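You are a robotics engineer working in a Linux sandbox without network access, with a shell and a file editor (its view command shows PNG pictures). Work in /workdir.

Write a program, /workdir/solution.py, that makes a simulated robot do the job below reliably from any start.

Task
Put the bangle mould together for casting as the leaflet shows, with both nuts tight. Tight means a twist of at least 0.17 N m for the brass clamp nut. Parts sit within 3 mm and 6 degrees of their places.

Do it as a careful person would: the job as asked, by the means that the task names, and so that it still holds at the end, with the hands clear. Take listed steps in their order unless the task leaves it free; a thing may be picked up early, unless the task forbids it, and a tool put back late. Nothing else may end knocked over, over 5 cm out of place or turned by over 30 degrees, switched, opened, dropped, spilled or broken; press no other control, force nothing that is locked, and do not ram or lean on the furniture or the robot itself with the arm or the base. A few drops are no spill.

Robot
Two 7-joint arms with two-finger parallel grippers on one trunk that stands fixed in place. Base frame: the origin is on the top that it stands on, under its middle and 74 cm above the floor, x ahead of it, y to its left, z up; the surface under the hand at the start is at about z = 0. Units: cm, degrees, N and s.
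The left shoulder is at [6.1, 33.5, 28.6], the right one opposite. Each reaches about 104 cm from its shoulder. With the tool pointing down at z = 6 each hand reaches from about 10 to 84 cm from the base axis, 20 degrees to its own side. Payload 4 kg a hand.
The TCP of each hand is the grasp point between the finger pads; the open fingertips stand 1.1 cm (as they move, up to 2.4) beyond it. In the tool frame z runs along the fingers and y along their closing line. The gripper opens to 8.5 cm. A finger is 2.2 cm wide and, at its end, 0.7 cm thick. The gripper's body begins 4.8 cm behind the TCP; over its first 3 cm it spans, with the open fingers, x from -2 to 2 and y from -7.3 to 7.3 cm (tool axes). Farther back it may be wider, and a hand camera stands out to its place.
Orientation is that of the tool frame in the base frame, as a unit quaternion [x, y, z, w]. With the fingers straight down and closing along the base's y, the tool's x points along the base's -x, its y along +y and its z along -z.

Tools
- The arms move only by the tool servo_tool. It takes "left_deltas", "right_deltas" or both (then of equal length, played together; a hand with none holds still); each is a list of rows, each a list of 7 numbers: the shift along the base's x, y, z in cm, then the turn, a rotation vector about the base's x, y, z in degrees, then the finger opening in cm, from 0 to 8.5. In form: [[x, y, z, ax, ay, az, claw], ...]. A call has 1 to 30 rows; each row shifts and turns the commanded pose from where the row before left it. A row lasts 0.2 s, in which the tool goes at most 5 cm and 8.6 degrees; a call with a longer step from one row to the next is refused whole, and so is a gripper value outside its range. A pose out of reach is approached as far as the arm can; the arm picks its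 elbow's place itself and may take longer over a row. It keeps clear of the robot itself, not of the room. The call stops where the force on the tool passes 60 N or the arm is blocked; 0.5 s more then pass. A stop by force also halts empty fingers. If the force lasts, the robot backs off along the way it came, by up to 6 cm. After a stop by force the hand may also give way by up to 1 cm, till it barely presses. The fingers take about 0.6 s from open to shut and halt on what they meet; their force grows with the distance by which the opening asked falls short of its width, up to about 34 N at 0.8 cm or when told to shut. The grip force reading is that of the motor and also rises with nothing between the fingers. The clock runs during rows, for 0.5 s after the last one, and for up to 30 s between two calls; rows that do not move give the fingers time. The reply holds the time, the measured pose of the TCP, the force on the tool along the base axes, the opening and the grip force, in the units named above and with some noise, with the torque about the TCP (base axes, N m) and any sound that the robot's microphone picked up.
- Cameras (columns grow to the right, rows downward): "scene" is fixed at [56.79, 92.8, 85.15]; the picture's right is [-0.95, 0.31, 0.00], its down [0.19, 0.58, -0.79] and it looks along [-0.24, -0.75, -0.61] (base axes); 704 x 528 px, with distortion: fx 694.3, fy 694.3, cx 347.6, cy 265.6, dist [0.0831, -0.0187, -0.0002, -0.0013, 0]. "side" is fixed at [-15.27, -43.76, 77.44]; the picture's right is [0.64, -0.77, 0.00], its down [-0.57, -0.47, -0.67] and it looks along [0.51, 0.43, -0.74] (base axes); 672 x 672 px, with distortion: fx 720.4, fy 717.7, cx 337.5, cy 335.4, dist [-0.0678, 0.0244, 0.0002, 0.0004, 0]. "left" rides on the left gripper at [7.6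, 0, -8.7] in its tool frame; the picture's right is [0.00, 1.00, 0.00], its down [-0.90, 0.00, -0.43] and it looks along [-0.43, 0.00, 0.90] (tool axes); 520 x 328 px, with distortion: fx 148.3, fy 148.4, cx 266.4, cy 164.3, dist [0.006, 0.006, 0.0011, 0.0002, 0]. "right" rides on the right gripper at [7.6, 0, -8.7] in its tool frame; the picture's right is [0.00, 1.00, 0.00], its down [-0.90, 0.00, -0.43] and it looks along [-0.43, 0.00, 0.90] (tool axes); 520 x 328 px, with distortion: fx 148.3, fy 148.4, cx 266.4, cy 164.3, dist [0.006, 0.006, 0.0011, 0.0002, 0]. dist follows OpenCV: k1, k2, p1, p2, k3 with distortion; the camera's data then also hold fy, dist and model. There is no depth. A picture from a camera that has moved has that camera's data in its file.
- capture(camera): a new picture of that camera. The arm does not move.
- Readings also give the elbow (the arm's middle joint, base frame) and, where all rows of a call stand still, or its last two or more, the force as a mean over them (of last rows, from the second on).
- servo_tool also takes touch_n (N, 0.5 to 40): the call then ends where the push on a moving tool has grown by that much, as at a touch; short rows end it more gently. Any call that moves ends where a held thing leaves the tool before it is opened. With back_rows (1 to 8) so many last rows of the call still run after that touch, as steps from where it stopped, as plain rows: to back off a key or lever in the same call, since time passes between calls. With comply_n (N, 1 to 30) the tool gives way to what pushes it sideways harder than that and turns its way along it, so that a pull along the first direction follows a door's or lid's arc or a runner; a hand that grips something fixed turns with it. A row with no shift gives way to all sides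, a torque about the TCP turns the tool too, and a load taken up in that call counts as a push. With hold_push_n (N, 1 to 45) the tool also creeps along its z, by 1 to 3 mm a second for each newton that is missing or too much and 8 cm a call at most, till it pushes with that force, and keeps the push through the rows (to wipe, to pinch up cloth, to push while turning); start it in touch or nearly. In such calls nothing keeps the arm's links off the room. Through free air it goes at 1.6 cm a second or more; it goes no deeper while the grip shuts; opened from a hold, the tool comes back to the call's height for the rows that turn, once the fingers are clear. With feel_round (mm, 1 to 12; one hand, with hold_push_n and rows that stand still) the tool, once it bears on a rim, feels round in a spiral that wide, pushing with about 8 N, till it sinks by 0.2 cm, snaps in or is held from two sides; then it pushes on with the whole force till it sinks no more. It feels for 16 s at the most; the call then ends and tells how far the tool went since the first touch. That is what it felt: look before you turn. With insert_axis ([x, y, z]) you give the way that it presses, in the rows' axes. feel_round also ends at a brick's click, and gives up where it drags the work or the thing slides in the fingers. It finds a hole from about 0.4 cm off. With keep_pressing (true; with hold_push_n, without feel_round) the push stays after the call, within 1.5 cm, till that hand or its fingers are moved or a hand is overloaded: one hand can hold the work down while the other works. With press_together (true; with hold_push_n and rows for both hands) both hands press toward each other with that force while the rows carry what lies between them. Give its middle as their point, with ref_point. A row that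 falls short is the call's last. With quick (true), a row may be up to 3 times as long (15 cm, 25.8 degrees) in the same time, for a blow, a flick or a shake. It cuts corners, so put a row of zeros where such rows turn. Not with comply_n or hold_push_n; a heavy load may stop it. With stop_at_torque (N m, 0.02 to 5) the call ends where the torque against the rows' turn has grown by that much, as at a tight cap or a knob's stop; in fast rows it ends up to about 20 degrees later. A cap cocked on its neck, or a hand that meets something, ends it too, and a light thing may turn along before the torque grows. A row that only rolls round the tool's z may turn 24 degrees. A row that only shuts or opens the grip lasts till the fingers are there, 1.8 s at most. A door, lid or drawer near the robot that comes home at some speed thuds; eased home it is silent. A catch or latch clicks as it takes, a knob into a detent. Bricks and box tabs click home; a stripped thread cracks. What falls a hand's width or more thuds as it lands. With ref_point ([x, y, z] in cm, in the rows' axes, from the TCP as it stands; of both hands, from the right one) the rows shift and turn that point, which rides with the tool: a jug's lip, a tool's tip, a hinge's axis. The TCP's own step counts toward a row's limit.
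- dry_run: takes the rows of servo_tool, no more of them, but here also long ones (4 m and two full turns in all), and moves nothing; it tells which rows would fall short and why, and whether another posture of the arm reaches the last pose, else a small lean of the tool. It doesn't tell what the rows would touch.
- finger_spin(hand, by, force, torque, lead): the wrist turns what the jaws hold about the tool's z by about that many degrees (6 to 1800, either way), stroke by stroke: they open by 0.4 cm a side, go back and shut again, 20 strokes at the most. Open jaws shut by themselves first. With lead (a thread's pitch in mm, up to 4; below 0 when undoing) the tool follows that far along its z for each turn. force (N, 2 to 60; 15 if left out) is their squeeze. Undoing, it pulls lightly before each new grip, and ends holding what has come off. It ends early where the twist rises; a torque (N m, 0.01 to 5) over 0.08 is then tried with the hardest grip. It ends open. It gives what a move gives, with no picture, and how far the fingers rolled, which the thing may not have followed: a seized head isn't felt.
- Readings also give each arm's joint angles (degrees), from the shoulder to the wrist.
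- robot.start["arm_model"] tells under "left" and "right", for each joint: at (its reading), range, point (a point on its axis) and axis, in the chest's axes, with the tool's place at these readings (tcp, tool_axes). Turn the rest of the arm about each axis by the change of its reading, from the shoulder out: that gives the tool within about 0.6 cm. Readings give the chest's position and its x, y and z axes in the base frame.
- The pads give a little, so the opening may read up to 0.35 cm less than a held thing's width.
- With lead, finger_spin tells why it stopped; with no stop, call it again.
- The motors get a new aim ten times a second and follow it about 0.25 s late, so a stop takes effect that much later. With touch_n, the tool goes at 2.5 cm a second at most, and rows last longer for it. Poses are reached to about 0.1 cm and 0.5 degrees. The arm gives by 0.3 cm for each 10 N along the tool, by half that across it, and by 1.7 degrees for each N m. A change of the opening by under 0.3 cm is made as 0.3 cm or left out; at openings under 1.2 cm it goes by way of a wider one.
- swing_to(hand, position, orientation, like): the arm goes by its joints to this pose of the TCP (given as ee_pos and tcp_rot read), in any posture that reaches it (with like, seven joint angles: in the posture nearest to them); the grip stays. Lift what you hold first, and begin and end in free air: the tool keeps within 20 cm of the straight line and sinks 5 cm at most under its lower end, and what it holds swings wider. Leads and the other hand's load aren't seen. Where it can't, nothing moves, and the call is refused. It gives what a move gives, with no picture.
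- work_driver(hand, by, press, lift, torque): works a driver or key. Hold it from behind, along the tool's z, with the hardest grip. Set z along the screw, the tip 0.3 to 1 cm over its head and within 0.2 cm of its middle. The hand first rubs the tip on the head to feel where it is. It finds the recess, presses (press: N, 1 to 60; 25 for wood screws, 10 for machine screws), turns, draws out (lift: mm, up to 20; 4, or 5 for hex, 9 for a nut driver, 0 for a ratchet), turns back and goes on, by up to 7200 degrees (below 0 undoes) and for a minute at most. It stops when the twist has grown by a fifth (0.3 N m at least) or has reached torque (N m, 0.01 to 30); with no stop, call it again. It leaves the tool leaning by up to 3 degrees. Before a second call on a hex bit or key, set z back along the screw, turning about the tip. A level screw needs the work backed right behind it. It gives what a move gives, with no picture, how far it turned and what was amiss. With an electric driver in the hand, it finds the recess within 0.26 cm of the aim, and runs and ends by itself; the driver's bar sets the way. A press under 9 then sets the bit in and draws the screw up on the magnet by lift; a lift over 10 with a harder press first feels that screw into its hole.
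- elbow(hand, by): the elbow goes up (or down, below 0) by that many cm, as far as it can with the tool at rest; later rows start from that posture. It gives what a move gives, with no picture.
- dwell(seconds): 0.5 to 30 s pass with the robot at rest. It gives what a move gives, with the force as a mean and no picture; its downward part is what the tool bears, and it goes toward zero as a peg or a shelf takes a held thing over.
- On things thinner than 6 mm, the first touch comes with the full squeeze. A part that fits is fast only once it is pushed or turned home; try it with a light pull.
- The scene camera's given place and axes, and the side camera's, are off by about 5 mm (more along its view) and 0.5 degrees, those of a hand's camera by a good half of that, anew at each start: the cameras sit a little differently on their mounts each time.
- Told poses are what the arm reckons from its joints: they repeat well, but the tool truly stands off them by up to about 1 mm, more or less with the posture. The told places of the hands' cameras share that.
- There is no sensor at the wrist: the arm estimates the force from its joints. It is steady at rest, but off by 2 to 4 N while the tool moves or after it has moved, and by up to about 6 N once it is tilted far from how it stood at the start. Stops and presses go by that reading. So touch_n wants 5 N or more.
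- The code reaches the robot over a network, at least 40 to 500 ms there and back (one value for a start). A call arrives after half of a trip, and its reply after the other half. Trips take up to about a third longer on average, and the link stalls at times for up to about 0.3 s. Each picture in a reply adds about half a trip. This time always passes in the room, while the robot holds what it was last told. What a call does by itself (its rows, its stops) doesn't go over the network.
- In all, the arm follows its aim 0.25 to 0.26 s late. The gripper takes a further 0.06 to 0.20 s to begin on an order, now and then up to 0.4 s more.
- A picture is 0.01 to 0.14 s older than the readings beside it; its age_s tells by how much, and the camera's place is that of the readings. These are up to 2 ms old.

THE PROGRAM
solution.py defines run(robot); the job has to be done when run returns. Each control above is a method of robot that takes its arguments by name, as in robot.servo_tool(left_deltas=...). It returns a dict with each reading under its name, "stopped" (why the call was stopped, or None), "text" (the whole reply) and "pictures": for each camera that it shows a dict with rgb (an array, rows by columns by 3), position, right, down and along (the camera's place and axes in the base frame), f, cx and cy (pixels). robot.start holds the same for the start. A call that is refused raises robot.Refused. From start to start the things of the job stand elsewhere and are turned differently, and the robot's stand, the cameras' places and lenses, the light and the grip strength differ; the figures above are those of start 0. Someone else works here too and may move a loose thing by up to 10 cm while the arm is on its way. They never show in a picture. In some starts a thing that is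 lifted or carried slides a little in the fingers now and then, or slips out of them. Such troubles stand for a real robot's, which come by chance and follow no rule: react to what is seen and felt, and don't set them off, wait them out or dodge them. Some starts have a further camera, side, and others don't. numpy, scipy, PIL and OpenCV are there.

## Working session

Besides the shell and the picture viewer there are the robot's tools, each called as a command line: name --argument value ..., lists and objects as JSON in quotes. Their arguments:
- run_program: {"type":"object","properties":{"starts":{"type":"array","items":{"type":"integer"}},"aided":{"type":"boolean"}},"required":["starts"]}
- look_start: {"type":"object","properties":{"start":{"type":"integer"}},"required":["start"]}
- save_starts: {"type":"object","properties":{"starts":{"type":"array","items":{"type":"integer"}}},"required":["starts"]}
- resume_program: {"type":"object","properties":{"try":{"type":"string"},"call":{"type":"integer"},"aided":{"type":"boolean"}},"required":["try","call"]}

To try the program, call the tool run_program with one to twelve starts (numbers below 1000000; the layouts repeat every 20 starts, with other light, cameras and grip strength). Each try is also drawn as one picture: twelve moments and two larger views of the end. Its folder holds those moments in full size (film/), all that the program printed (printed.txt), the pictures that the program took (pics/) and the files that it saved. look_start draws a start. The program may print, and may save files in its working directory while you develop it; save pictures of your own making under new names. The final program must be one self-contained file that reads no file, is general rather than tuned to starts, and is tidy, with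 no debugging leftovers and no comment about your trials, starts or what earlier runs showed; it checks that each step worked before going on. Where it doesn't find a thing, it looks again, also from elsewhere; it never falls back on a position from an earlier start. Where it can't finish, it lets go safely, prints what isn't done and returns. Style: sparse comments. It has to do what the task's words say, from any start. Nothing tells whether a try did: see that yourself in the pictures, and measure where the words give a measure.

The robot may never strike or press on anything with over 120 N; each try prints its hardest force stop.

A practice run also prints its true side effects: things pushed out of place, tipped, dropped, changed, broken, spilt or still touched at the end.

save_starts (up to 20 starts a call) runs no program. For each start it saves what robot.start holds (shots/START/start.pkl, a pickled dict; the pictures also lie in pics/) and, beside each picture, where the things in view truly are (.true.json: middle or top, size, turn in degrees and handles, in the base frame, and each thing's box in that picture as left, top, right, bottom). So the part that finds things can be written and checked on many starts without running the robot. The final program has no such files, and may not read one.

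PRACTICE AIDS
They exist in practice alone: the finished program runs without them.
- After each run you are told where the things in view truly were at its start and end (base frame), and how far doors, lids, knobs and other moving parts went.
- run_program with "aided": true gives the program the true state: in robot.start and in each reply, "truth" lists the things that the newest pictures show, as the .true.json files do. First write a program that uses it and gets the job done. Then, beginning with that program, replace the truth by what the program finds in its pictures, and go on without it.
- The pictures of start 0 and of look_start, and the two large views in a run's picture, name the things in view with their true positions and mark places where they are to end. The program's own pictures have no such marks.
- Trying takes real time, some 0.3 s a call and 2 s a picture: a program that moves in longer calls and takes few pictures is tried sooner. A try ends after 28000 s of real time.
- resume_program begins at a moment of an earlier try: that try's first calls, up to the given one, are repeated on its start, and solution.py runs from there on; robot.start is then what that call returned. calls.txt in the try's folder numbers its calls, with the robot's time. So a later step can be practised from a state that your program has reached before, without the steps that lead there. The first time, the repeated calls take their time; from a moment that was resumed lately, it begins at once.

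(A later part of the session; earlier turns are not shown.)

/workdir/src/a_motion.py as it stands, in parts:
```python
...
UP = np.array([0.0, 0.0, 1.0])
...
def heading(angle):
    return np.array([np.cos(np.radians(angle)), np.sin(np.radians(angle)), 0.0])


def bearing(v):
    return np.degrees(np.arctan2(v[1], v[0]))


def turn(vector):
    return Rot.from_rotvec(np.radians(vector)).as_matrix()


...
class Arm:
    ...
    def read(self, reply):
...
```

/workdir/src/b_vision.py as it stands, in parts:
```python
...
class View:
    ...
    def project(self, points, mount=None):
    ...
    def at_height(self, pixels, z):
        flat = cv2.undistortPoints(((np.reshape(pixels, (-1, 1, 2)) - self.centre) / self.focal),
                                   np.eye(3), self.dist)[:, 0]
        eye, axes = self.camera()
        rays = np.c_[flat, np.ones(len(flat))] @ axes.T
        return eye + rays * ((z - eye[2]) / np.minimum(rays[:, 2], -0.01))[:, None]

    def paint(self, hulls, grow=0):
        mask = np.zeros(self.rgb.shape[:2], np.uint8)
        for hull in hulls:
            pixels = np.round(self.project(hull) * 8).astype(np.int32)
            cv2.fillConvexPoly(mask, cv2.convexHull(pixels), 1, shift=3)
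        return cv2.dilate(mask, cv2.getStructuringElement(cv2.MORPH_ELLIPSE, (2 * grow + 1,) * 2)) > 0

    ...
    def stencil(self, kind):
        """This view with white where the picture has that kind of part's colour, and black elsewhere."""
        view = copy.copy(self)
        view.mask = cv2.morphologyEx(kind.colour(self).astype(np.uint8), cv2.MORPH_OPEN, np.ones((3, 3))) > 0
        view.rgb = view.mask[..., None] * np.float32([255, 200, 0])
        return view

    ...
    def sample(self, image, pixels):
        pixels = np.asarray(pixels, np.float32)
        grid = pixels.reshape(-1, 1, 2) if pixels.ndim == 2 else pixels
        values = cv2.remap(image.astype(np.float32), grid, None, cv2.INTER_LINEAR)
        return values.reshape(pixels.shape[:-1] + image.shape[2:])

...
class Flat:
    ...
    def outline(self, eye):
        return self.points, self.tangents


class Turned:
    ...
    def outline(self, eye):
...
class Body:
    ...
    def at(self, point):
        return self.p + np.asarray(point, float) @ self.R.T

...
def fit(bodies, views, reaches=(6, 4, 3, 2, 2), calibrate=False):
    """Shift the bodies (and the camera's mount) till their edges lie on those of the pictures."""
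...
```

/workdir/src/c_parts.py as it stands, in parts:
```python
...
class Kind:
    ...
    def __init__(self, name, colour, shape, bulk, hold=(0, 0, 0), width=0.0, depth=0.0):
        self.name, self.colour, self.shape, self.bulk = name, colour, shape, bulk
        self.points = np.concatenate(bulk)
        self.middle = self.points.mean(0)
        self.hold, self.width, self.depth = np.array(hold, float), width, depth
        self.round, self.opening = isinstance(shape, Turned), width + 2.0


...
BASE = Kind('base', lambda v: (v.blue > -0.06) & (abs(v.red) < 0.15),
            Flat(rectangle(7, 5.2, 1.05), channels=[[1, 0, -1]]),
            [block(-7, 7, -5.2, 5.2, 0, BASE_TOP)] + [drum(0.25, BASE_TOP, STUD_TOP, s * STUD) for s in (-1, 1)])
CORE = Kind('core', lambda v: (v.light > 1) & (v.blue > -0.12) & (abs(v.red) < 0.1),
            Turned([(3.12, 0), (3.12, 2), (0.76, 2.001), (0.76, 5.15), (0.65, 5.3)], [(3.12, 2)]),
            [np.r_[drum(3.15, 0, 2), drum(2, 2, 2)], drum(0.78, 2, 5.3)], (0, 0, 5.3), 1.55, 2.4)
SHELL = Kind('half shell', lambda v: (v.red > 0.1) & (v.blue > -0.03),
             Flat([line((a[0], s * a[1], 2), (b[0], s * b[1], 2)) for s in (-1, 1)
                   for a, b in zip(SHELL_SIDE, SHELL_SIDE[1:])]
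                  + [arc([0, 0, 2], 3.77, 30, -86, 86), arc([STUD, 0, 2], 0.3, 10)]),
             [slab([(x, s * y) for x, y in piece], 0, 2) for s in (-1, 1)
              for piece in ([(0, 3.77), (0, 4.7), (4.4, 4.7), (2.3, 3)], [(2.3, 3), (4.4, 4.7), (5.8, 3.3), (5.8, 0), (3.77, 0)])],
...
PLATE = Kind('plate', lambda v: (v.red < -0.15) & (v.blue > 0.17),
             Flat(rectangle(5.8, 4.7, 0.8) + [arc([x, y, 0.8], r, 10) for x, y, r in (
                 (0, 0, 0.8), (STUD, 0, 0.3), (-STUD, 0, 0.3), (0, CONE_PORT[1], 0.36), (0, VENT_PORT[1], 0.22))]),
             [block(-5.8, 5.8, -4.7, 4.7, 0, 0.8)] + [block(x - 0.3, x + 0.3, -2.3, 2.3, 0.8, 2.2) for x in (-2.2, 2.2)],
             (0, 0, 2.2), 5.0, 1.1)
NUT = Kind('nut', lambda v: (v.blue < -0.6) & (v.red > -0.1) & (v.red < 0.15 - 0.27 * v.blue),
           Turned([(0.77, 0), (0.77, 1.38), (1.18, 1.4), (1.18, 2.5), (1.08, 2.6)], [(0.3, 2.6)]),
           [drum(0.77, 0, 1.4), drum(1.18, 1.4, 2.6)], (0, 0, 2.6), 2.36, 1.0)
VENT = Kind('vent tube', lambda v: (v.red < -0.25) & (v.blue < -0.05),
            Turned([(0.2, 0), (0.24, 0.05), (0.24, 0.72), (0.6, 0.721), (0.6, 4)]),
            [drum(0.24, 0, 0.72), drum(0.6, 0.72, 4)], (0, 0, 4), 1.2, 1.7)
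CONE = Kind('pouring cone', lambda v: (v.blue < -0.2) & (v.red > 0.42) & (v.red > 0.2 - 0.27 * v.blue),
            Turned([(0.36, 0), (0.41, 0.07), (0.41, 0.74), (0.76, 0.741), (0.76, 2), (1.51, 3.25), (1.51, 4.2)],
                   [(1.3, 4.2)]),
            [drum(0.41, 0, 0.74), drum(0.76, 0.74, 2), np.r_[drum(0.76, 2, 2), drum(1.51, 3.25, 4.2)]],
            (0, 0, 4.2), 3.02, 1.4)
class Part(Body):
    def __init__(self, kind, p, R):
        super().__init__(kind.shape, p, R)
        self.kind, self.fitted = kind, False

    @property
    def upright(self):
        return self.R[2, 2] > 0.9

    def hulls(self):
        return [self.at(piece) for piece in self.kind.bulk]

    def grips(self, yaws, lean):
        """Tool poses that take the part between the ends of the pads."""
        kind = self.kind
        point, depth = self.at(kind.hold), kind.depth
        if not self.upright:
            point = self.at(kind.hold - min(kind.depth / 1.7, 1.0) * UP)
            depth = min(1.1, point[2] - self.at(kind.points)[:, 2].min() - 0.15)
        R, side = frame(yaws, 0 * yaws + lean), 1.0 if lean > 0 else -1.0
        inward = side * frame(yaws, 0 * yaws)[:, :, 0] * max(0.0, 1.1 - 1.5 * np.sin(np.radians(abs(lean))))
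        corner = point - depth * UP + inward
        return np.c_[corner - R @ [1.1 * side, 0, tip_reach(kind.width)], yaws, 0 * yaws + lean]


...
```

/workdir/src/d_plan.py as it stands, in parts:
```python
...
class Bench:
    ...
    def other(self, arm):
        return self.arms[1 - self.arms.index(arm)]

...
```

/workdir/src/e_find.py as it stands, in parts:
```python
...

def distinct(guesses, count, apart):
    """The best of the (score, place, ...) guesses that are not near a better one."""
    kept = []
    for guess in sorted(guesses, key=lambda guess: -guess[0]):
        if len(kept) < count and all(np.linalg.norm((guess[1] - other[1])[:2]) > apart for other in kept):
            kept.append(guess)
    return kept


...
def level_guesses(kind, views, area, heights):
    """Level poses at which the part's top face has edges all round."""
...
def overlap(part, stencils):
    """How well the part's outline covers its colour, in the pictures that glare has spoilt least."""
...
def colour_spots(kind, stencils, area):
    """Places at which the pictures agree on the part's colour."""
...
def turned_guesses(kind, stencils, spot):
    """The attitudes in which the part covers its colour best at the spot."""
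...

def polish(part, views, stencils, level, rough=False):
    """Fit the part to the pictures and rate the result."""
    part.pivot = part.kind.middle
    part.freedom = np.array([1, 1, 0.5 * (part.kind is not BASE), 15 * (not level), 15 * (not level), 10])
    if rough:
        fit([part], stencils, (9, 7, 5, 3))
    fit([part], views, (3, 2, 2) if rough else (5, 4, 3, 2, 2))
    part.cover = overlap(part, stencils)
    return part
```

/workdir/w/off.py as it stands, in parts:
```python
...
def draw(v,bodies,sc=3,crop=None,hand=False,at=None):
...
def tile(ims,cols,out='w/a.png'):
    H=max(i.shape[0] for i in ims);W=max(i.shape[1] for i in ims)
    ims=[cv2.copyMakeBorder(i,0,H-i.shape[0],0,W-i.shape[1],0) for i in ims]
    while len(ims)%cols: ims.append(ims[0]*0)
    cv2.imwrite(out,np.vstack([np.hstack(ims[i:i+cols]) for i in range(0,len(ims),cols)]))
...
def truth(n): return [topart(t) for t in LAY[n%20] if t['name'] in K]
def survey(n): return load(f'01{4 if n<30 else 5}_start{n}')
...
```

```bash
cd /workdir && python - <<'E'
s=open('src/e_find.py').read()
i=s.index('def polish(')
s=s[:i]+'''def polish(guess, views, stencils, rough=False):
    """The guess fitted to the pictures, and rated. It stays level unless a tilt fits clearly better."""
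    kind, fits = guess.kind, []
    for tilt in [0] if kind is BASE else [0, 15] if guess.R[2, 2] > 0.9999 else [15]:
        start = fits[-1] if fits else guess
        part = Part(kind, start.p, start.R)
        part.pivot, part.freedom = kind.middle, np.array([1, 1, 0.7 * (kind is not BASE), tilt, tilt, 10])
        if rough and not fits:
            fit([part], stencils, (9, 7, 5, 3))
        fit([part], views, (3, 2, 2) if rough else (6, 4, 3, 2, 2))
        sunk = max(0.0, -0.3 - part.at(kind.points)[:, 2].min())
        part.cover = overlap(part, stencils)
        part.rating = part.match + (0.2 if kind.big else 0.6) * (part.cover - 0.8) - 0.05 * bool(tilt) - sunk / 2
        fits.append(part)
    return max(fits, key=lambda part: part.rating * (part.seen > 0.2))


def locate(kind, views, area, count=1, heights=(0.4,)):
    """Up to so many parts of a kind within the area (two corners), the surest first."""
    stencils, found = [view.stencil(kind) for view in views], []

    def best(least):
        rated = [(part.rating, part.at(kind.middle), part) for part in found if part.rating > least]
        return [part for _, _, part in distinct(rated, count, 2.0)]

    if kind.big:
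        guesses = level_guesses(kind, views, area, [0.0] if kind is BASE else heights)
        found += [polish(guess, views, stencils) for guess in guesses[:count + 2]]
    if len(best(SURE)) < count and kind is not BASE:
        for spot in colour_spots(kind, stencils, area)[:count + 1]:
            found.append(polish(Part(kind, spot - kind.middle, np.eye(3)), views, stencils, True))
            if found[-1].rating < SURE:
                found += [polish(guess, views, stencils, True) for guess in turned_guesses(kind, stencils, spot)]
            if len(best(SURE)) == count:
                break
    locate.found = found
    return best(LIKELY)
'''
s=s.replace("def distinct(","SURE, LIKELY = 0.7, 0.45\n\n\ndef distinct(",1)
open('src/e_find.py','w').write(s)
s=open('src/c_parts.py').read()
s=s.replace("        self.middle = self.points.mean(0)\n","        self.middle, self.big = self.points.mean(0), np.ptp(self.points[:, 1]) > 5\n")
open('src/c_parts.py','w').write(s)
E
cat > w/t18.py <<'E'
exec(open('w/off.py').read());exec(open('src/e_find.py').read())
area=np.array([[10,-52],[50,52.]])
for n in map(int,sys.argv[1:]):
    arms,V,log=survey(n);T=truth(n)
    for h,kind in(('left',SHELL),('right',PLATE)):
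        vs=[v for v in V.values() if v.arm.side==h]
        P=locate(kind,vs,area)
        t=min((t for t in T if t.kind is kind),key=lambda t:np.linalg.norm(t.p-P[0].p))
        b=P[0];b.p=b.p+t.at(kind.middle)-b.at(kind.middle);b.freedom=np.array([.03,.03,0,0,0,1]);fit([b],vs,(8,6,4,3,2),True);arms[h].calibrated=True
    vs=list(V.values());print(n,end=' ')
    for kind,c in ((BASE,1),(CORE,1),(SHELL,2),(PLATE,1),(NUT,2),(VENT,1),(CONE,1)):
        t0=time.time();P=locate(kind,vs,area,c)
        d=lambda g:min(np.linalg.norm(g.at(kind.middle)-t.at(kind.middle)) for t in T if t.kind is kind)
        print(kind.name[:3],*[f"{g.rating:.2f}/{d(g):.1f}"+(f"/t{np.degrees(np.arccos(g.R[2,2])):.0f}" if g.R[2,2]<.9999 else '') for g in P],'MISSING'*(len(P)<c),f'{time.time()-t0:.0f}s',end=' | ')
    print()
E
(python w/t18.py $(seq 20 29) > w/o1.txt & python w/t18.py $(seq 30 39) > w/o2.txt; wait); cat w/o1.txt w/o2.txt
```

```text
20 bas 0.87/0.0  1s | cor 0.80/0.1  2s | hal 0.89/0.1 0.88/0.1  2s | pla 0.89/0.1  2s | nut 0.69/0.1 0.53/0.1/t4  5s | ven 0.79/0.1  0s | pou 0.76/0.0  1s | 
21 bas 0.88/0.1  1s | cor 0.82/0.1  2s | hal 0.93/0.1 0.90/0.1  2s | pla 0.89/0.0  2s | nut 0.67/0.2 0.60/0.2  5s | ven 0.81/0.1  0s | pou 0.81/0.1  1s | 
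22 bas 0.89/0.0  1s | cor 0.87/0.1  2s | hal 0.97/0.0 0.96/0.1  2s | pla 0.88/0.1  2s | nut 0.61/0.3 0.60/0.1  5s | ven 0.69/0.2/t3  3s | pou 0.71/0.2  1s | 
23 bas 0.91/0.0  1s | cor 0.84/0.1  2s | hal 0.96/0.1 0.89/0.0  2s | pla 0.85/0.0  2s | nut 0.70/0.1 0.66/0.1/t3  4s | ven MISSING 4s | pou 0.79/0.1  1s | 
24 bas 0.86/0.0  1s | cor 0.81/0.1  2s | hal 0.95/0.0 0.90/0.1  2s | pla 0.89/0.1  2s | nut 0.76/0.2 0.74/0.2  1s | ven 0.74/0.2  0s | pou 0.75/0.3/t75  2s | 
25 bas 0.90/0.1  1s | cor 0.84/0.1  2s | hal 0.96/0.0 0.91/0.0  3s | pla 0.89/0.1  2s | nut 0.65/0.2 0.57/0.0  6s | ven 0.87/0.1  0s | pou 0.65/0.1  5s | 
26 bas 0.85/0.1  1s | cor 0.86/0.1  2s | hal 1.00/0.0 0.98/0.1  2s | pla 0.73/0.1  2s | nut 0.54/0.1/t5 0.48/0.1/t5  5s | ven 0.60/0.1  4s | pou 0.67/0.1  5s | 
27 bas 0.93/0.1  1s | cor 0.90/0.0  2s | hal 0.98/0.0 0.98/0.0  2s | pla 0.90/0.0  2s | nut 0.67/0.0/t2 MISSING 5s | ven 0.82/0.1  0s | pou 0.80/0.0  1s | 
28 bas 0.81/0.0  1s | cor 0.85/0.1  2s | hal 0.95/0.0 0.92/0.0  2s | pla 0.85/0.0  2s | nut 0.77/0.1 0.60/0.2  3s | ven 0.86/0.1  0s | pou 0.77/0.3  1s | 
29 bas 0.83/0.1  1s | cor 0.85/0.2  2s | hal 0.96/0.0 0.96/0.1  2s | pla 0.72/0.3  2s | nut 0.57/0.4 0.54/0.3  6s | ven 0.47/0.6  3s | pou 0.71/0.3  1s | 
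30 bas 0.81/0.1  1s | cor 0.82/0.1  2s | hal 0.95/0.0 0.91/0.1  2s | pla 0.88/0.1  2s | nut 0.69/0.1 0.56/0.1  5s | ven 0.60/0.2/t5  4s | pou 0.63/0.1  5s | 
31 bas 0.82/0.1  1s | cor 0.80/0.1  2s | hal 0.91/0.0 0.90/0.0  2s | pla 0.89/0.0  2s | nut 0.63/0.1 0.52/0.1  6s | ven 0.67/0.4/t100  3s | pou 0.66/0.1  5s | 
32 bas 0.91/0.1  1s | cor 0.71/0.1  2s | hal 0.80/0.2 0.79/0.0  2s | pla 0.91/0.0  2s | nut 0.71/0.1 0.57/0.0  3s | ven 0.86/0.0  0s | pou 0.81/0.1  1s | 
33 bas 0.90/0.1  1s | cor 0.91/0.0  2s | hal 1.00/0.0 0.98/0.0  3s | pla 0.89/0.0  2s | nut 0.80/0.1 0.64/0.0  3s | ven 0.86/0.0  0s | pou 0.74/0.1  1s | 
34 bas 0.88/0.0  1s | cor 0.88/0.1  2s | hal 0.98/0.0 0.95/0.1  2s | pla 0.85/0.1  1s | nut 0.70/0.2 0.64/0.1  3s | ven 0.78/0.1  0s | pou 0.66/0.1/t76  5s | 
35 bas 0.72/0.1  1s | cor 0.73/0.1  2s | hal 0.87/0.1 0.83/0.1  2s | pla 0.92/0.0  2s | nut 0.82/0.1 MISSING 1s | ven 0.87/0.0  0s | pou 0.82/0.1  1s | 
36 bas 0.78/0.1  1s | cor 0.87/0.1  2s | hal 0.92/0.1 0.89/0.1  2s | pla 0.83/0.1  2s | nut 0.74/0.1 0.67/0.2  3s | ven 0.70/0.2  0s | pou 0.66/0.1  5s | 
37 bas 0.84/0.1  1s | cor 0.82/0.1  2s | hal 1.00/0.0 0.98/0.1  2s | pla 0.76/0.3  2s | nut 0.58/0.9 0.50/0.2  6s | ven 0.70/0.4  4s | pou 0.53/0.6  5s | 
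38 bas 0.91/0.1  1s | cor 0.84/0.1  2s | hal 0.96/0.1 0.94/0.0  2s | pla 0.88/0.1  2s | nut 0.59/0.3 0.50/0.2/t6  6s | ven 0.88/0.3  0s | pou 0.67/0.1  5s | 
39 bas 0.84/0.0  1s | cor 0.64/0.2  7s | hal 0.74/0.1 0.69/0.2  9s | pla 0.90/0.1  2s | nut 0.66/0.0 0.48/0.0  6s | ven 0.89/0.1  0s | pou 0.71/0.1  0s | 
```

```bash
cd /workdir && cat > w/t19.py <<'E'
exec(open('w/off.py').read());exec(open('src/e_find.py').read())
area=np.array([[10,-52],[50,52.]]);ims=[]
for n,kd,c in ((23,VENT,1),(27,NUT,2),(35,NUT,2),(37,NUT,2)):
    arms,V,log=survey(n);T=truth(n)
    for h,kind in(('left',SHELL),('right',PLATE)):
        vs=[v for v in V.values() if v.arm.side==h]
        P=locate(kind,vs,area)
        t=min((t for t in T if t.kind is kind),key=lambda t:np.linalg.norm(t.p-P[0].p))
        b=P[0];b.p=b.p+t.at(kind.middle)-b.at(kind.middle);b.freedom=np.array([.03,.03,0,0,0,1]);fit([b],vs,(8,6,4,3,2),True);arms[h].calibrated=True
    vs=list(V.values());locate(kd,vs,area,c)
    print(n,[t.at(kd.middle) for t in T if t.kind is kd],colour_spots(kd,[v.stencil(kd) for v in vs],area))
    for g in locate.found: print('  ',g.at(kd.middle),g.R[:,2],f'{g.rating:.2f} m{g.match:.2f} c{g.cover:.2f} s{g.seen:.2f}')
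    g=max(locate.found,key=lambda g:g.rating) if c==1 else min([g for g in locate.found if g.upright],key=lambda g:g.rating)
    ims+=[draw(v,[g],6,260) for v in vs]
tile(ims,6)
E
python w/t19.py
```

```text
23 [array([ 32.348, -22.001,   1.1  ])] [array([ 33.919, -21.778,   1.356]), array([ 33.023, -19.982,   3.622]), array([ 33.024, -17.977,   5.889]), array([ 33.079, -23.665,   5.889])]
   [ 33.774 -21.689   2.691] [0. 0. 1.] 0.15 m0.37 c0.44 s0.71
   [ 33.75  -21.295   2.012] [-0.09   0.603  0.793] 0.26 m0.50 c0.50 s0.78
   [ 33.549 -21.416   2.013] [-0.245  0.525  0.815] 0.19 m0.43 c0.49 s0.76
   [ 33.768 -21.264   2.008] [-0.048  0.64   0.767] 0.26 m0.50 c0.49 s0.79
   [ 32.496 -21.957   1.31 ] [-0.972 -0.12  -0.203] 0.36 m0.49 c0.68 s0.81
   [ 33.747 -21.046   3.174] [-0.055 -0.014  0.998] 0.06 m0.35 c0.40 s0.72
   [ 32.719 -21.306   2.281] [-0.792  0.167  0.587] 0.12 m0.36 c0.48 s0.78
   [ 33.01  -20.809   2.514] [-0.673  0.314  0.67 ] 0.06 m0.32 c0.45 s0.78
   [ 32.517 -21.783   1.462] [-0.927 -0.362 -0.101] 0.19 m0.37 c0.59 s0.84
   [ 32.989 -20.769   2.649] [-0.664  0.309  0.681] 0.02 m0.29 c0.44 s0.78
27 [array([ 31.9  , -27.   ,   1.935]), array([ 38.4  , -34.   ,   1.935])] [array([ 38.359, -33.76 ,   3.119]), array([ 31.836, -27.442,   1.859]), array([ 38.753, -35.999,   0.6  ]), array([ 31.975, -25.369,   4.378])]
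   [ 38.412 -33.99    1.948] [0.006 0.026 1.   ] 0.67 m0.82 c0.63 s0.54
   [ 38.44  -34.119   2.505] [ 0.135 -0.527 -0.839] 0.46 m0.61 c0.64 s0.56
   [ 38.704 -35.206   1.366] [-0.126  0.946  0.3  ] 0.29 m0.45 c0.61 s0.62
   [ 38.681 -35.178   1.254] [-0.13   0.969  0.211] 0.25 m0.41 c0.63 s0.64
   [ 38.503 -34.088   1.921] [ 0.289 -0.737  0.61 ] 0.27 m0.41 c0.64 s0.58
   [ 31.865 -27.705   1.192] [0. 0. 1.] 0.32 m0.54 c0.43 s0.63
   [ 31.868 -27.232   2.081] [0.053 0.589 0.806] 0.36 m0.53 c0.60 s0.65
   [ 31.873 -27.226   2.067] [0.064 0.609 0.791] 0.39 m0.56 c0.61 s0.66
   [ 31.881 -27.171   2.27 ] [ 0.005 -0.33  -0.944] 0.40 m0.55 c0.63 s0.62
   [ 31.865 -27.705   1.192] [0. 0. 1.] 0.32 m0.54 c0.43 s0.63
   [ 38.553 -34.817   1.222] [0. 0. 1.] 0.41 m0.50 c0.64 s0.54
   [ 38.759 -35.095   1.399] [-0.271  0.919  0.286] 0.19 m0.36 c0.61 s0.61
   [ 38.603 -35.21    1.413] [-0.019  0.954  0.3  ] 0.29 m0.46 c0.60 s0.62
   [ 38.661 -35.356   0.851] [ 0.017  0.999 -0.036] 0.24 m0.46 c0.56 s0.62
   [ 38.501 -34.145   1.792] [ 0.192 -0.567  0.801] 0.32 m0.48 c0.61 s0.59
35 [array([ 21.   , -25.4  ,   1.935]), array([ 23.2  , -39.5  ,   1.435])] [array([ 23.129, -39.569,   1.607]), array([ 23.755, -37.364,   3.37 ]), array([ 24.386, -35.179,   5.133]), array([ 21.139, -25.042,   3.119])]
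   [ 23.179 -39.415   1.479] [0. 0. 1.] 0.82 m0.88 c0.69 s0.69
   [ 23.181 -39.41    1.483] [0. 0. 1.] 0.82 m0.88 c0.70 s0.69
   [ 23.182 -39.406   1.486] [0. 0. 1.] 0.82 m0.88 c0.69 s0.69
37 [array([ 21.9  , -22.9  ,   1.935]), array([ 34.8  , -22.8  ,   1.935])] [array([ 21.729, -22.895,   1.859]), array([ 34.663, -23.103,   1.607]), array([ 34.658, -21.019,   4.126]), array([ 22.617, -21.049,   3.874])]
   [ 21.639 -23.367   1.173] [0. 0. 1.] 0.58 m0.67 c0.66 s0.90
   [ 21.711 -22.94    1.598] [-0.139 -0.752  0.644] 0.34 m0.47 c0.67 s0.92
   [ 21.479 -23.42    0.965] [0.132 0.318 0.939] 0.25 m0.54 c0.69 s0.91
   [ 21.586 -23.393   1.65 ] [0.192 0.954 0.228] 0.37 m0.51 c0.65 s0.95
   [ 21.639 -23.367   1.173] [0. 0. 1.] 0.58 m0.67 c0.66 s0.90
   [ 34.805 -23.423   1.032] [0. 0. 1.] 0.38 m0.56 c0.58 s0.70
   [ 34.805 -23.423   1.032] [0. 0. 1.] 0.38 m0.56 c0.58 s0.70
   [ 34.767 -23.928   0.625] [0.051 0.21  0.976] 0.06 m0.57 c0.58 s0.70
   [ 34.817 -23.537   1.026] [ 0.181 -0.421  0.889] 0.13 m0.47 c0.55 s0.76
   [ 34.75  -23.771   0.801] [ 0.138 -0.824  0.549] 0.13 m0.48 c0.58 s0.76
   [ 34.84  -22.841   1.757] [0. 0. 1.] 0.50 m0.64 c0.57 s0.69
   [ 34.84  -22.841   1.757] [0. 0. 1.] 0.50 m0.64 c0.57 s0.69
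   [ 34.766 -22.312   2.45 ] [ 0.09  -0.625  0.775] 0.34 m0.55 c0.53 s0.75
   [ 34.781 -22.612   1.941] [ 0.102 -0.863  0.495] 0.27 m0.47 c0.55 s0.74
   [ 34.731 -21.498   3.662] [ 0.081 -0.489  0.868] 0.16 m0.43 c0.43 s0.68
```

View /workdir/w/a.png

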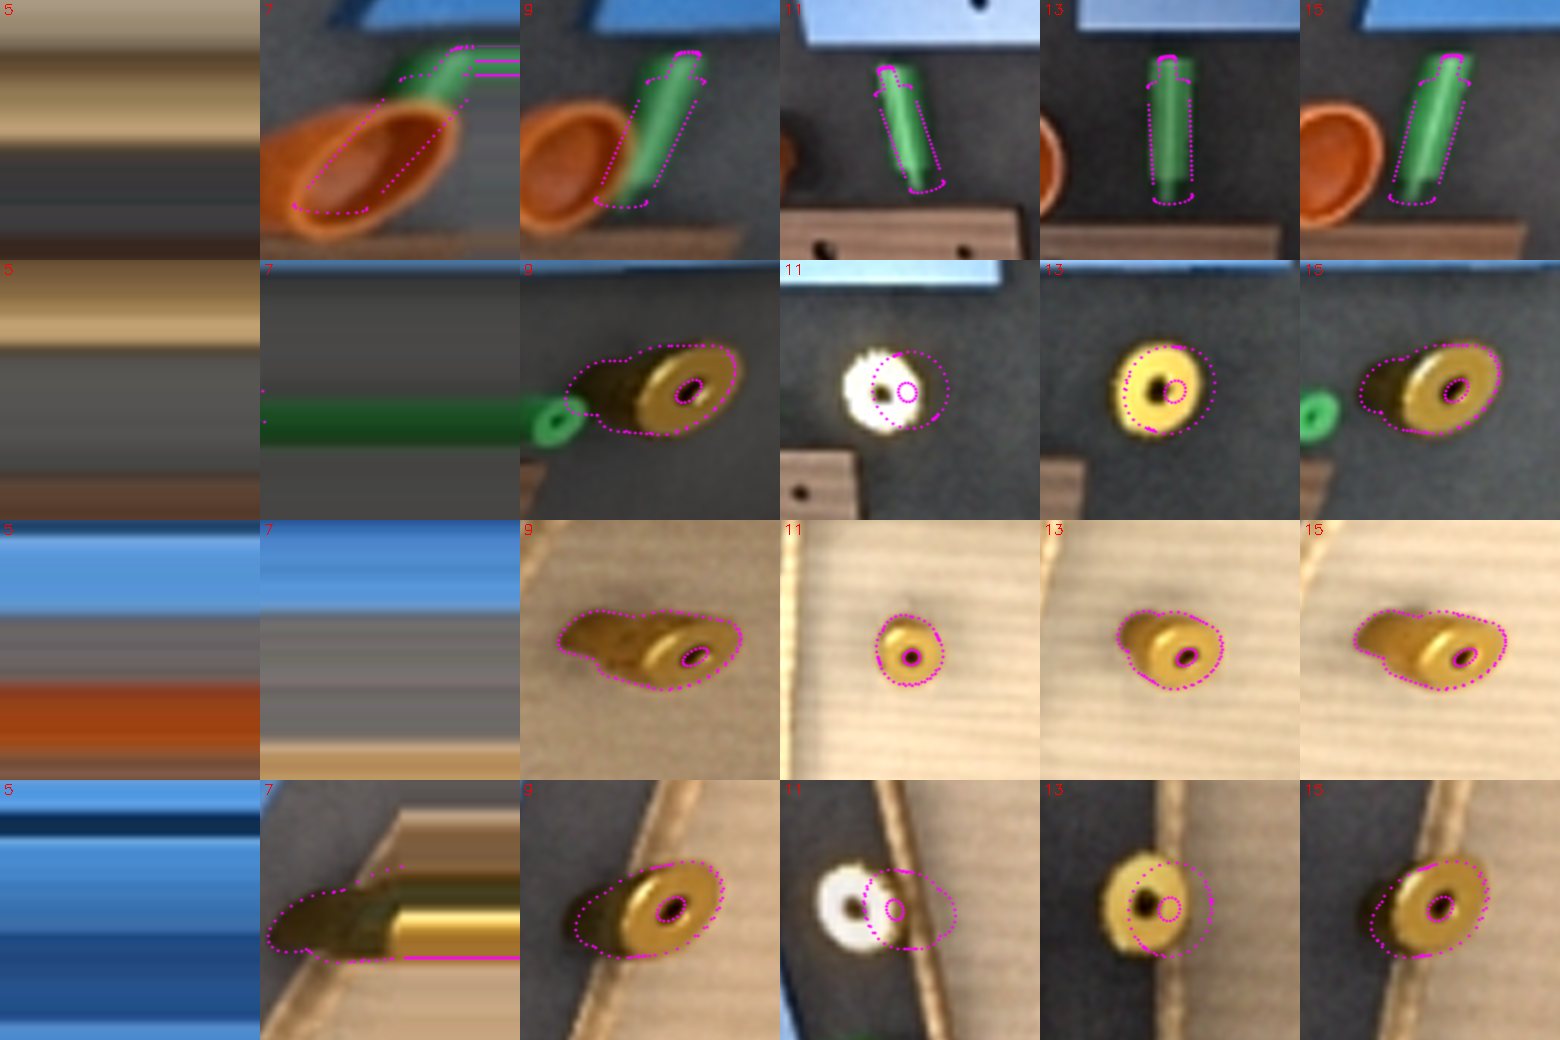

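```bash
cd /workdir && cat > src/e_find.py <<'E'


# ---------------------------------------------------------------- finding parts

SURE, LIKELY = 0.65, 0.4


def distinct(guesses, count, apart):
    """The best of the (score, place, ...) guesses that are not near a better one."""
    kept = []
    for guess in sorted(guesses, key=lambda guess: -guess[0]):
        if len(kept) < count and all(np.linalg.norm((guess[1] - other[1])[:2]) > apart for other in kept):
            kept.append(guess)
    return kept


def around(point, radius):
    return point[:2] + np.array([[-radius], [radius]])


def edge_field(views, grid, channels):
    """The directions of the edges that the pictures show at the grid's points, as doubled angles."""
    field, count = 0, 0
    for view in views:
        pixels = view.project(grid)
        seen = cv2.erode(view.sample(view.clear, pixels), np.ones((7, 7))) > 0.99
        dy, dx = np.gradient(cv2.GaussianBlur(view.sample(view.rgb, pixels), (0, 0), 1.1) @ channels.T, axis=(0, 1))
        edge = ((dx + 1j * dy) ** 2).sum(-1)
        field, count = field + seen * edge / (abs(edge) + 12), count + seen
    field = field / np.maximum(count, 1)
    return np.stack([field.real, field.imag], -1).astype(np.float32)


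def level_guesses(kind, views, area, heights, count):
    """Level poses at which the part's top face has edges all round."""
    points, tangents = kind.shape.outline(1000 * UP + 0.1)
    guesses, cell = [], 0.25 if kind.big else 0.12
    rim = int(np.hypot(*(points - kind.middle)[:, :2].T).max() / cell) + 4
    xs, ys = (np.arange(low - rim * cell, high + rim * cell, cell) for low, high in area.T)
    for z in heights:
        grid = np.stack(np.meshgrid(xs, ys, z + np.percentile(points[:, 2], 75)), -1)[:, :, 0]
        field = edge_field(views, grid, kind.shape.channels)
        for yaw in [0] if kind.round else range(0, 360 if kind is SHELL else 180, 4):
            R = turn([0, 0, yaw])
            column, row, _ = np.round((points - kind.middle) @ R.T / cell).astype(int).T + rim
            doubled = 2 * np.radians(bearing((tangents @ R.T).T))
            kernel = np.zeros((2 * rim + 1, 2 * rim + 1, 2), np.float32)
            np.add.at(kernel, (row, column), -np.c_[np.cos(doubled), np.sin(doubled)] / len(points))
            score = cv2.matchTemplate(field, kernel, cv2.TM_CCORR)
            for i, j in np.argwhere((score > 0.15) & (score == cv2.dilate(score, np.ones((15, 15))))):
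                guesses.append((score[i, j], np.array([xs[j + rim], ys[i + rim], z + kind.middle[2]]), R))
    return [Part(kind, middle - R @ kind.middle, R) for _, middle, R in distinct(guesses, count, 6 * cell)]


def overlap(part, stencils):
    """How well the part's outline covers its colour, in the pictures that glare has spoilt least."""
    shares = []
    for view in stencils:
        shape = view.paint(part.hulls())
        if (shape & view.clear).sum() > 0.5 * shape.sum() > 0:
            near = (cv2.dilate(shape.astype(np.uint8), np.ones((13, 13))) > 0) & view.clear
            shares.append((shape & view.mask & near).sum() / ((shape | view.mask) & near).sum())
    return np.mean(np.sort(shares)[len(shares) // 3:]) if shares else 0.0


def colour_spots(kind, stencils, area, count):
    """Places at which the pictures agree on the part's colour."""
    masks, spots = [(view.mask & view.clear).astype(np.uint8) for view in stencils], []
    for view, mask in zip(stencils, masks):
        _, _, stats, centres = cv2.connectedComponentsWithStats(mask)
        for centre in centres[1:][np.argsort(-stats[1:, 4])[:10]]:
            spots.append(view.at_height(np.tile(centre, (28, 1)), np.linspace(0.6, 7.4, 28)))
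    spots = np.reshape(spots, (-1, 3))
    spots = spots[((spots[:, :2] > area[0]) & (spots[:, :2] < area[1])).all(1)]
    for _ in range(count if len(spots) else 0):
        votes, seen = 0, 1.0
        for view, mask in zip(stencils, masks):
            pixels = view.project(spots)
            votes += np.sqrt(view.sample(cv2.GaussianBlur(np.float32(mask), (0, 0), 3 * kind.width ** 0.5), pixels))
            seen += view.sample(view.clear, pixels)
        spot = spots[(votes / seen).argmax()]
        if (votes / seen).max() < 0.15:
            return
        yield spot
        for view, mask in zip(stencils, masks):
            mask[view.paint([spot + kind.points - kind.middle], 4)] = 0


def turned_guesses(kind, stencils, spot):
    """The attitudes in which the part covers its colour best at the spot; a round one either end first."""
    tilts = [(0, 0), (180, 0)] + [(tilt, way) for tilt in ((35, 85) if kind.round else (20, 45))
                                  for way in range(0, 360, 24 if kind.round else 60)]
    turns = [turn(tilt * heading(way)) @ turn([0, 0, yaw]) for tilt, way in tilts
             for yaw in ([0] if kind.round else range(0, 360, 24))]
    parts = sorted((Part(kind, spot - R @ kind.middle, R) for R in turns), key=lambda part: -overlap(part, stencils))
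    guesses = []
    for part in parts[:5]:
        part.pivot, part.freedom = kind.middle, np.array([1, 1, 1, 20, 20, 20])
        fit([part], stencils, (10, 8, 6, 4, 3))
        for R in [part.R, part.R @ turn([180, 0, 0])][:1 + kind.round]:
            if all(Rot.from_matrix(R @ other.R.T).apply(R[:, 2]) @ R[:, 2] < 2 and
                   (other.R[:, 2] @ R[:, 2] < 0.98 or not kind.round) for other in guesses):
                guesses.append(Part(kind, part.at(kind.centre) - R @ kind.centre, R))
    return guesses


def polish(guess, views, stencils):
    """The guess fitted to the pictures, and rated. It stays level unless a tilt fits clearly better."""
    kind, fits = guess.kind, [guess]
    for tilt in [0] if kind is BASE else [0, 15] if guess.level else [15]:
        part = Part(kind, fits[-1].p, fits[-1].R)
        part.pivot, part.freedom = kind.middle, np.array([1, 1, 0.7 * (kind is not BASE), tilt, tilt, 10])
        fit([part], views, (6, 4, 3, 2, 2) if kind.big else (4, 3, 2, 2))
        sunk = max(0.0, -0.3 - part.at(kind.points)[:, 2].min())
        part.cover = overlap(part, stencils)
        part.rating = part.match + (0.2 if kind.big else 0.5) * (part.cover - 0.8) - 0.06 * bool(tilt) - sunk / 2
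        fits.append(part)
    return max(fits[1:], key=lambda part: part.rating * (part.seen > 0.2))


def locate(kind, views, area, count=1, heights=(0.4,)):
    """Up to so many parts of a kind within the area (two corners), the surest first."""
    stencils, found = [view.stencil(kind) for view in views], []

    def best(least):
        rated = [(part.rating, part.at(kind.middle), part) for part in found if part.rating > least]
        return [part for _, _, part in distinct(rated, count, 2.0)]

    if kind.big:
        guesses = level_guesses(kind, views, area, [0.0] if kind is BASE else heights, count + 2)
        found += [polish(guess, views, stencils) for guess in guesses]
    for spot in colour_spots(kind, stencils, area, count + 1) if kind is not BASE else ():
        if len(best(SURE)) == count:
            break
        levels = np.arange(0, max(1.0, spot[2] - kind.middle[2] + 1), 0.5)
        here = [polish(guess, views, stencils) for guess in level_guesses(kind, views, around(spot, 2), levels, 2)]
        if not any(part.rating > SURE for part in here):
            here += [polish(guess, views, stencils) for guess in turned_guesses(kind, stencils, spot)]
        found += here
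    locate.found = found
    return best(LIKELY)
E
python - <<'E'
s=open('/workdir/src/e_find.py').read()
s=s.replace('''            if all(Rot.from_matrix(R @ other.R.T).apply(R[:, 2]) @ R[:, 2] < 2 and
                   (other.R[:, 2] @ R[:, 2] < 0.98 or not kind.round) for other in guesses):
                guesses.append(Part(kind, part.at(kind.centre) - R @ kind.centre, R))
''','''            if not kind.round or all(other.R[:, 2] @ R[:, 2] < 0.98 for other in guesses):
                half = kind.hold / 2
                guesses.append(Part(kind, part.at(half) - R @ half, R))
''')
open('/workdir/src/e_find.py','w').write(s)
s=open('/workdir/src/c_parts.py').read()
s=s.replace('''    @property
    def upright(self):
''','''    @property
    def level(self):
        return self.R[2, 2] > 0.9999

    @property
    def upright(self):
''')
open('/workdir/src/c_parts.py','w').write(s)
E
cat > w/t18.py <<'E'
exec(open('w/off.py').read());exec(open('src/e_find.py').read())
area=np.array([[10,-52],[50,52.]])
def mock(n):
    arms,V,log=survey(n);T=truth(n)
    for h,kind in(('left',SHELL),('right',PLATE)):
        vs=[v for v in V.values() if v.arm.side==h];P=[]
        for k in (SHELL,PLATE,BASE):
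            for b in locate(k,vs,area,1+(k is SHELL)):
                t=min((t for t in T if t.kind is k),key=lambda t:np.linalg.norm(t.p-b.p))
                if not b.level: continue
                b.p=b.p+t.at(k.middle)-b.at(k.middle);b.freedom=np.array([.03,.03,0,0,0,1]);P.append(b)
        fit(P,vs,(8,6,4,3,2),True);arms[h].calibrated=True
    return arms,V,T
for n in map(int,sys.argv[1:]):
    arms,V,T=mock(n)
    vs=list(V.values());print(n,end=' ')
    for kind,c in ((NUT,2),(VENT,1),(CONE,1)):
        t0=time.time();P=locate(kind,vs,area,c)
        d=lambda g:min(np.linalg.norm(g.at(kind.middle)-t.at(kind.middle)) for t in T if t.kind is kind)
        print(kind.name[:3],*[f"{g.rating:.2f}/{d(g):.1f}"+(f"/t{np.degrees(np.arccos(g.R[2,2])):.0f}" if g.R[2,2]<.9999 else '') for g in P],'MISSING'*(len(P)<c),f'{time.time()-t0:.0f}s',end=' | ')
    print()
E
export OMP_NUM_THREADS=1; (python w/t18.py $(seq 20 29) > w/o1.txt & python w/t18.py $(seq 30 39) > w/o2.txt; wait); cat w/o1.txt w/o2.txt
```

```text
20 nut 0.70/0.1 0.58/0.1  3s | ven 0.79/0.1  1s | pou 0.75/0.0  1s | 
21 nut 0.70/0.2/t7 0.63/0.1  3s | ven 0.82/0.1  1s | pou 0.81/0.0  1s | 
22 nut 0.66/0.0 0.63/0.1  5s | ven 0.68/0.1  1s | pou 0.70/0.2  1s | 
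23 nut 0.73/0.1 0.71/0.1  1s | ven 0.47/0.1/t100  6s | pou 0.80/0.1  1s | 
24 nut 0.79/0.1 0.78/0.1  1s | ven 0.77/0.1  1s | pou 0.76/0.3/t75  3s | 
25 nut 0.70/0.1 0.62/0.0  3s | ven 0.87/0.1  1s | pou 0.68/0.1  1s | 
26 nut 0.60/0.1 0.60/0.1  5s | ven 0.71/0.1  1s | pou 0.76/0.1  1s | 
27 nut 0.73/0.1 0.69/0.1  1s | ven 0.82/0.1  1s | pou 0.79/0.0  1s | 
28 nut 0.78/0.1 0.66/0.1  1s | ven 0.85/0.1  1s | pou 0.79/0.2  1s | 
29 nut 0.75/0.1 0.64/0.1  3s | ven 0.70/0.2  1s | pou 0.77/0.1  1s | 
30 nut 0.71/0.0 0.62/0.1  4s | ven 0.62/0.1  2s | pou 0.63/0.1  7s | 
31 nut 0.67/0.1 0.59/0.1  3s | ven 0.73/0.8/t113  3s | pou 0.68/0.1  1s | 
32 nut 0.74/0.2 0.63/0.1  2s | ven 0.87/0.1  1s | pou 0.81/0.3  1s | 
33 nut 0.80/0.1 0.65/0.1  3s | ven 0.87/0.0  1s | pou 0.75/0.1  1s | 
34 nut 0.75/0.2 0.67/0.1  1s | ven 0.81/0.0  1s | pou 0.65/0.1/t77  3s | 
35 nut 0.78/0.1 0.54/0.2  4s | ven 0.88/0.0  1s | pou 0.82/0.1  1s | 
36 nut 0.78/0.1 0.75/0.1  1s | ven 0.76/0.1  1s | pou 0.66/0.1  1s | 
37 nut 0.70/0.0 0.67/0.1  1s | ven 0.84/0.1  1s | pou 0.70/0.1  1s | 
38 nut 0.72/0.1 0.65/0.1  1s | ven 0.91/0.1  1s | pou 0.68/0.0  1s | 
39 nut 0.69/0.1 0.49/0.1  3s | ven 0.92/0.1  1s | pou 0.67/0.1  1s | 
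```

```bash
cd /workdir && python - <<'E'
s=open('/workdir/src/e_find.py').read()
i=s.index("def turned_guesses(");j=s.index("def polish(")
s=s[:i]+'''def turned_guesses(kind, stencils, spot):
    """The attitudes in which the part covers its colour best at the spot; a round one either end first."""
    tilts = [(0, 0), (180, 0)] + [(tilt, way) for tilt in ((35, 85) if kind.round else (20, 45))
                                  for way in range(0, 360, 24 if kind.round else 60)]
    turns = [turn(tilt * heading(way)) @ turn([0, 0, yaw]) for tilt, way in tilts
             for yaw in ([0] if kind.round else range(0, 360, 24))]
    parts = sorted((Part(kind, spot - R @ kind.middle, R) for R in turns), key=lambda part: -overlap(part, stencils))
    guesses, rests, half = [], np.array([0, 76 if kind is CONE else 90, 180]), kind.hold / 2
    for part in parts[:5]:
        part.pivot, part.freedom = kind.middle, np.array([1, 1, 1, 20, 20, 20])
        fit([part], stencils, (10, 8, 6, 4, 3))
        if not kind.round:
            guesses.append(part)
        for axis in (part.R[:, 2], -part.R[:, 2]) if kind.round else ():
            tilt = rests[abs(rests - np.degrees(np.arccos(axis[2]))).argmin()]
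            R = turn(tilt * heading(bearing(axis) + 90))
            if all(other.R[:, 2] @ R[:, 2] < 0.98 for other in guesses):
                guesses.append(Part(kind, part.at(half) - R @ half, R))
    return guesses


'''+s[j:]
s=s.replace("[0] if kind is BASE else [0, 15] if guess.level else [15]","[0] if kind is BASE else [0, 15]")
open('/workdir/src/e_find.py','w').write(s)
E
cat > w/t19.py <<'E'
import sys;A=sys.argv;sys.argv=A[:1]
exec(open('w/t18.py').read());ims=[]
for n,kd,c in ((23,VENT,1),(31,VENT,1),(24,CONE,1),(34,CONE,1)):
    arms,V,T=mock(n)
    vs=list(V.values());locate(kd,vs,area,c)
    print(n,[(t.at(kd.middle),t.R[:,2]) for t in T if t.kind is kd])
    for g in sorted(locate.found,key=lambda g:-g.rating)[:4]: print('  ',g.at(kd.middle),g.R[:,2],f'{g.rating:.2f} m{g.match:.2f} c{g.cover:.2f} s{g.seen:.2f}')
    g=max(locate.found,key=lambda g:g.rating)
    ims+=[draw(v,[g],6,260) for v in vs[2:]]
tile(ims,4)
E
python w/t19.py
```

```text
23 [(array([ 32.348, -22.001,   1.1  ]), array([1.   , 0.017, 0.   ]))]
   [ 32.366 -22.017   1.064] [1.    0.005 0.   ] 0.65 m0.68 c0.74 s0.82
   [ 33.181 -22.08    1.011] [-0.999  0.053  0.   ] 0.53 m0.60 c0.67 s0.79
   [ 33.022 -22.      1.093] [1.    0.016 0.   ] 0.51 m0.61 c0.61 s0.81
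   [ 32.5   -21.981   1.44 ] [-0.999 -0.032  0.   ] 0.46 m0.53 c0.67 s0.80
31 [(array([ 20.295, -28.051,   0.6  ]), array([0.105, 0.995, 0.   ]))]
   [ 20.497 -27.81    0.986] [-0.165 -0.966 -0.201] 0.68 m0.78 c0.72 s0.86
   [ 20.429 -28.141   0.881] [ 0.115  0.993 -0.   ] 0.63 m0.70 c0.65 s0.86
   [ 20.715 -28.245   1.625] [0.067 0.998 0.   ] 0.46 m0.55 c0.63 s0.85
   [ 20.817 -28.064   1.861] [ 0.023 -1.     0.   ] 0.42 m0.54 c0.56 s0.85
24 [(array([ 24.845, -22.321,   1.65 ]), array([-0.282,  0.924,  0.259]))]
   [ 24.879 -22.637   1.767] [ 0.102 -0.965  0.242] 0.82 m0.81 c0.83 s0.88
   [ 24.832 -22.967   1.657] [0.291 0.033 0.956] 0.21 m0.47 c0.75 s0.84
   [ 24.473 -23.544   1.418] [-0. -0. -1.] 0.15 m0.36 c0.58 s0.83
   [ 25.127 -21.361   2.498] [-0.076  0.969  0.235] 0.06 m0.34 c0.36 s0.89
34 [(array([ 42.052, -32.51 ,   1.15 ]), array([ 0.781, -0.568,  0.259]))]
   [ 42.069 -32.403   1.132] [ 0.88  -0.409  0.242] 0.70 m0.67 c0.86 s0.60
   [ 42.3   -31.653   2.458] [0. 0. 1.] 0.20 m0.35 c0.50 s0.47
   [ 41.873 -32.005   1.383] [-0.827  0.507  0.242] 0.18 m0.35 c0.45 s0.56
   [ 42.015 -32.471   2.563] [0. 0. 1.] 0.17 m0.32 c0.49 s0.47
```

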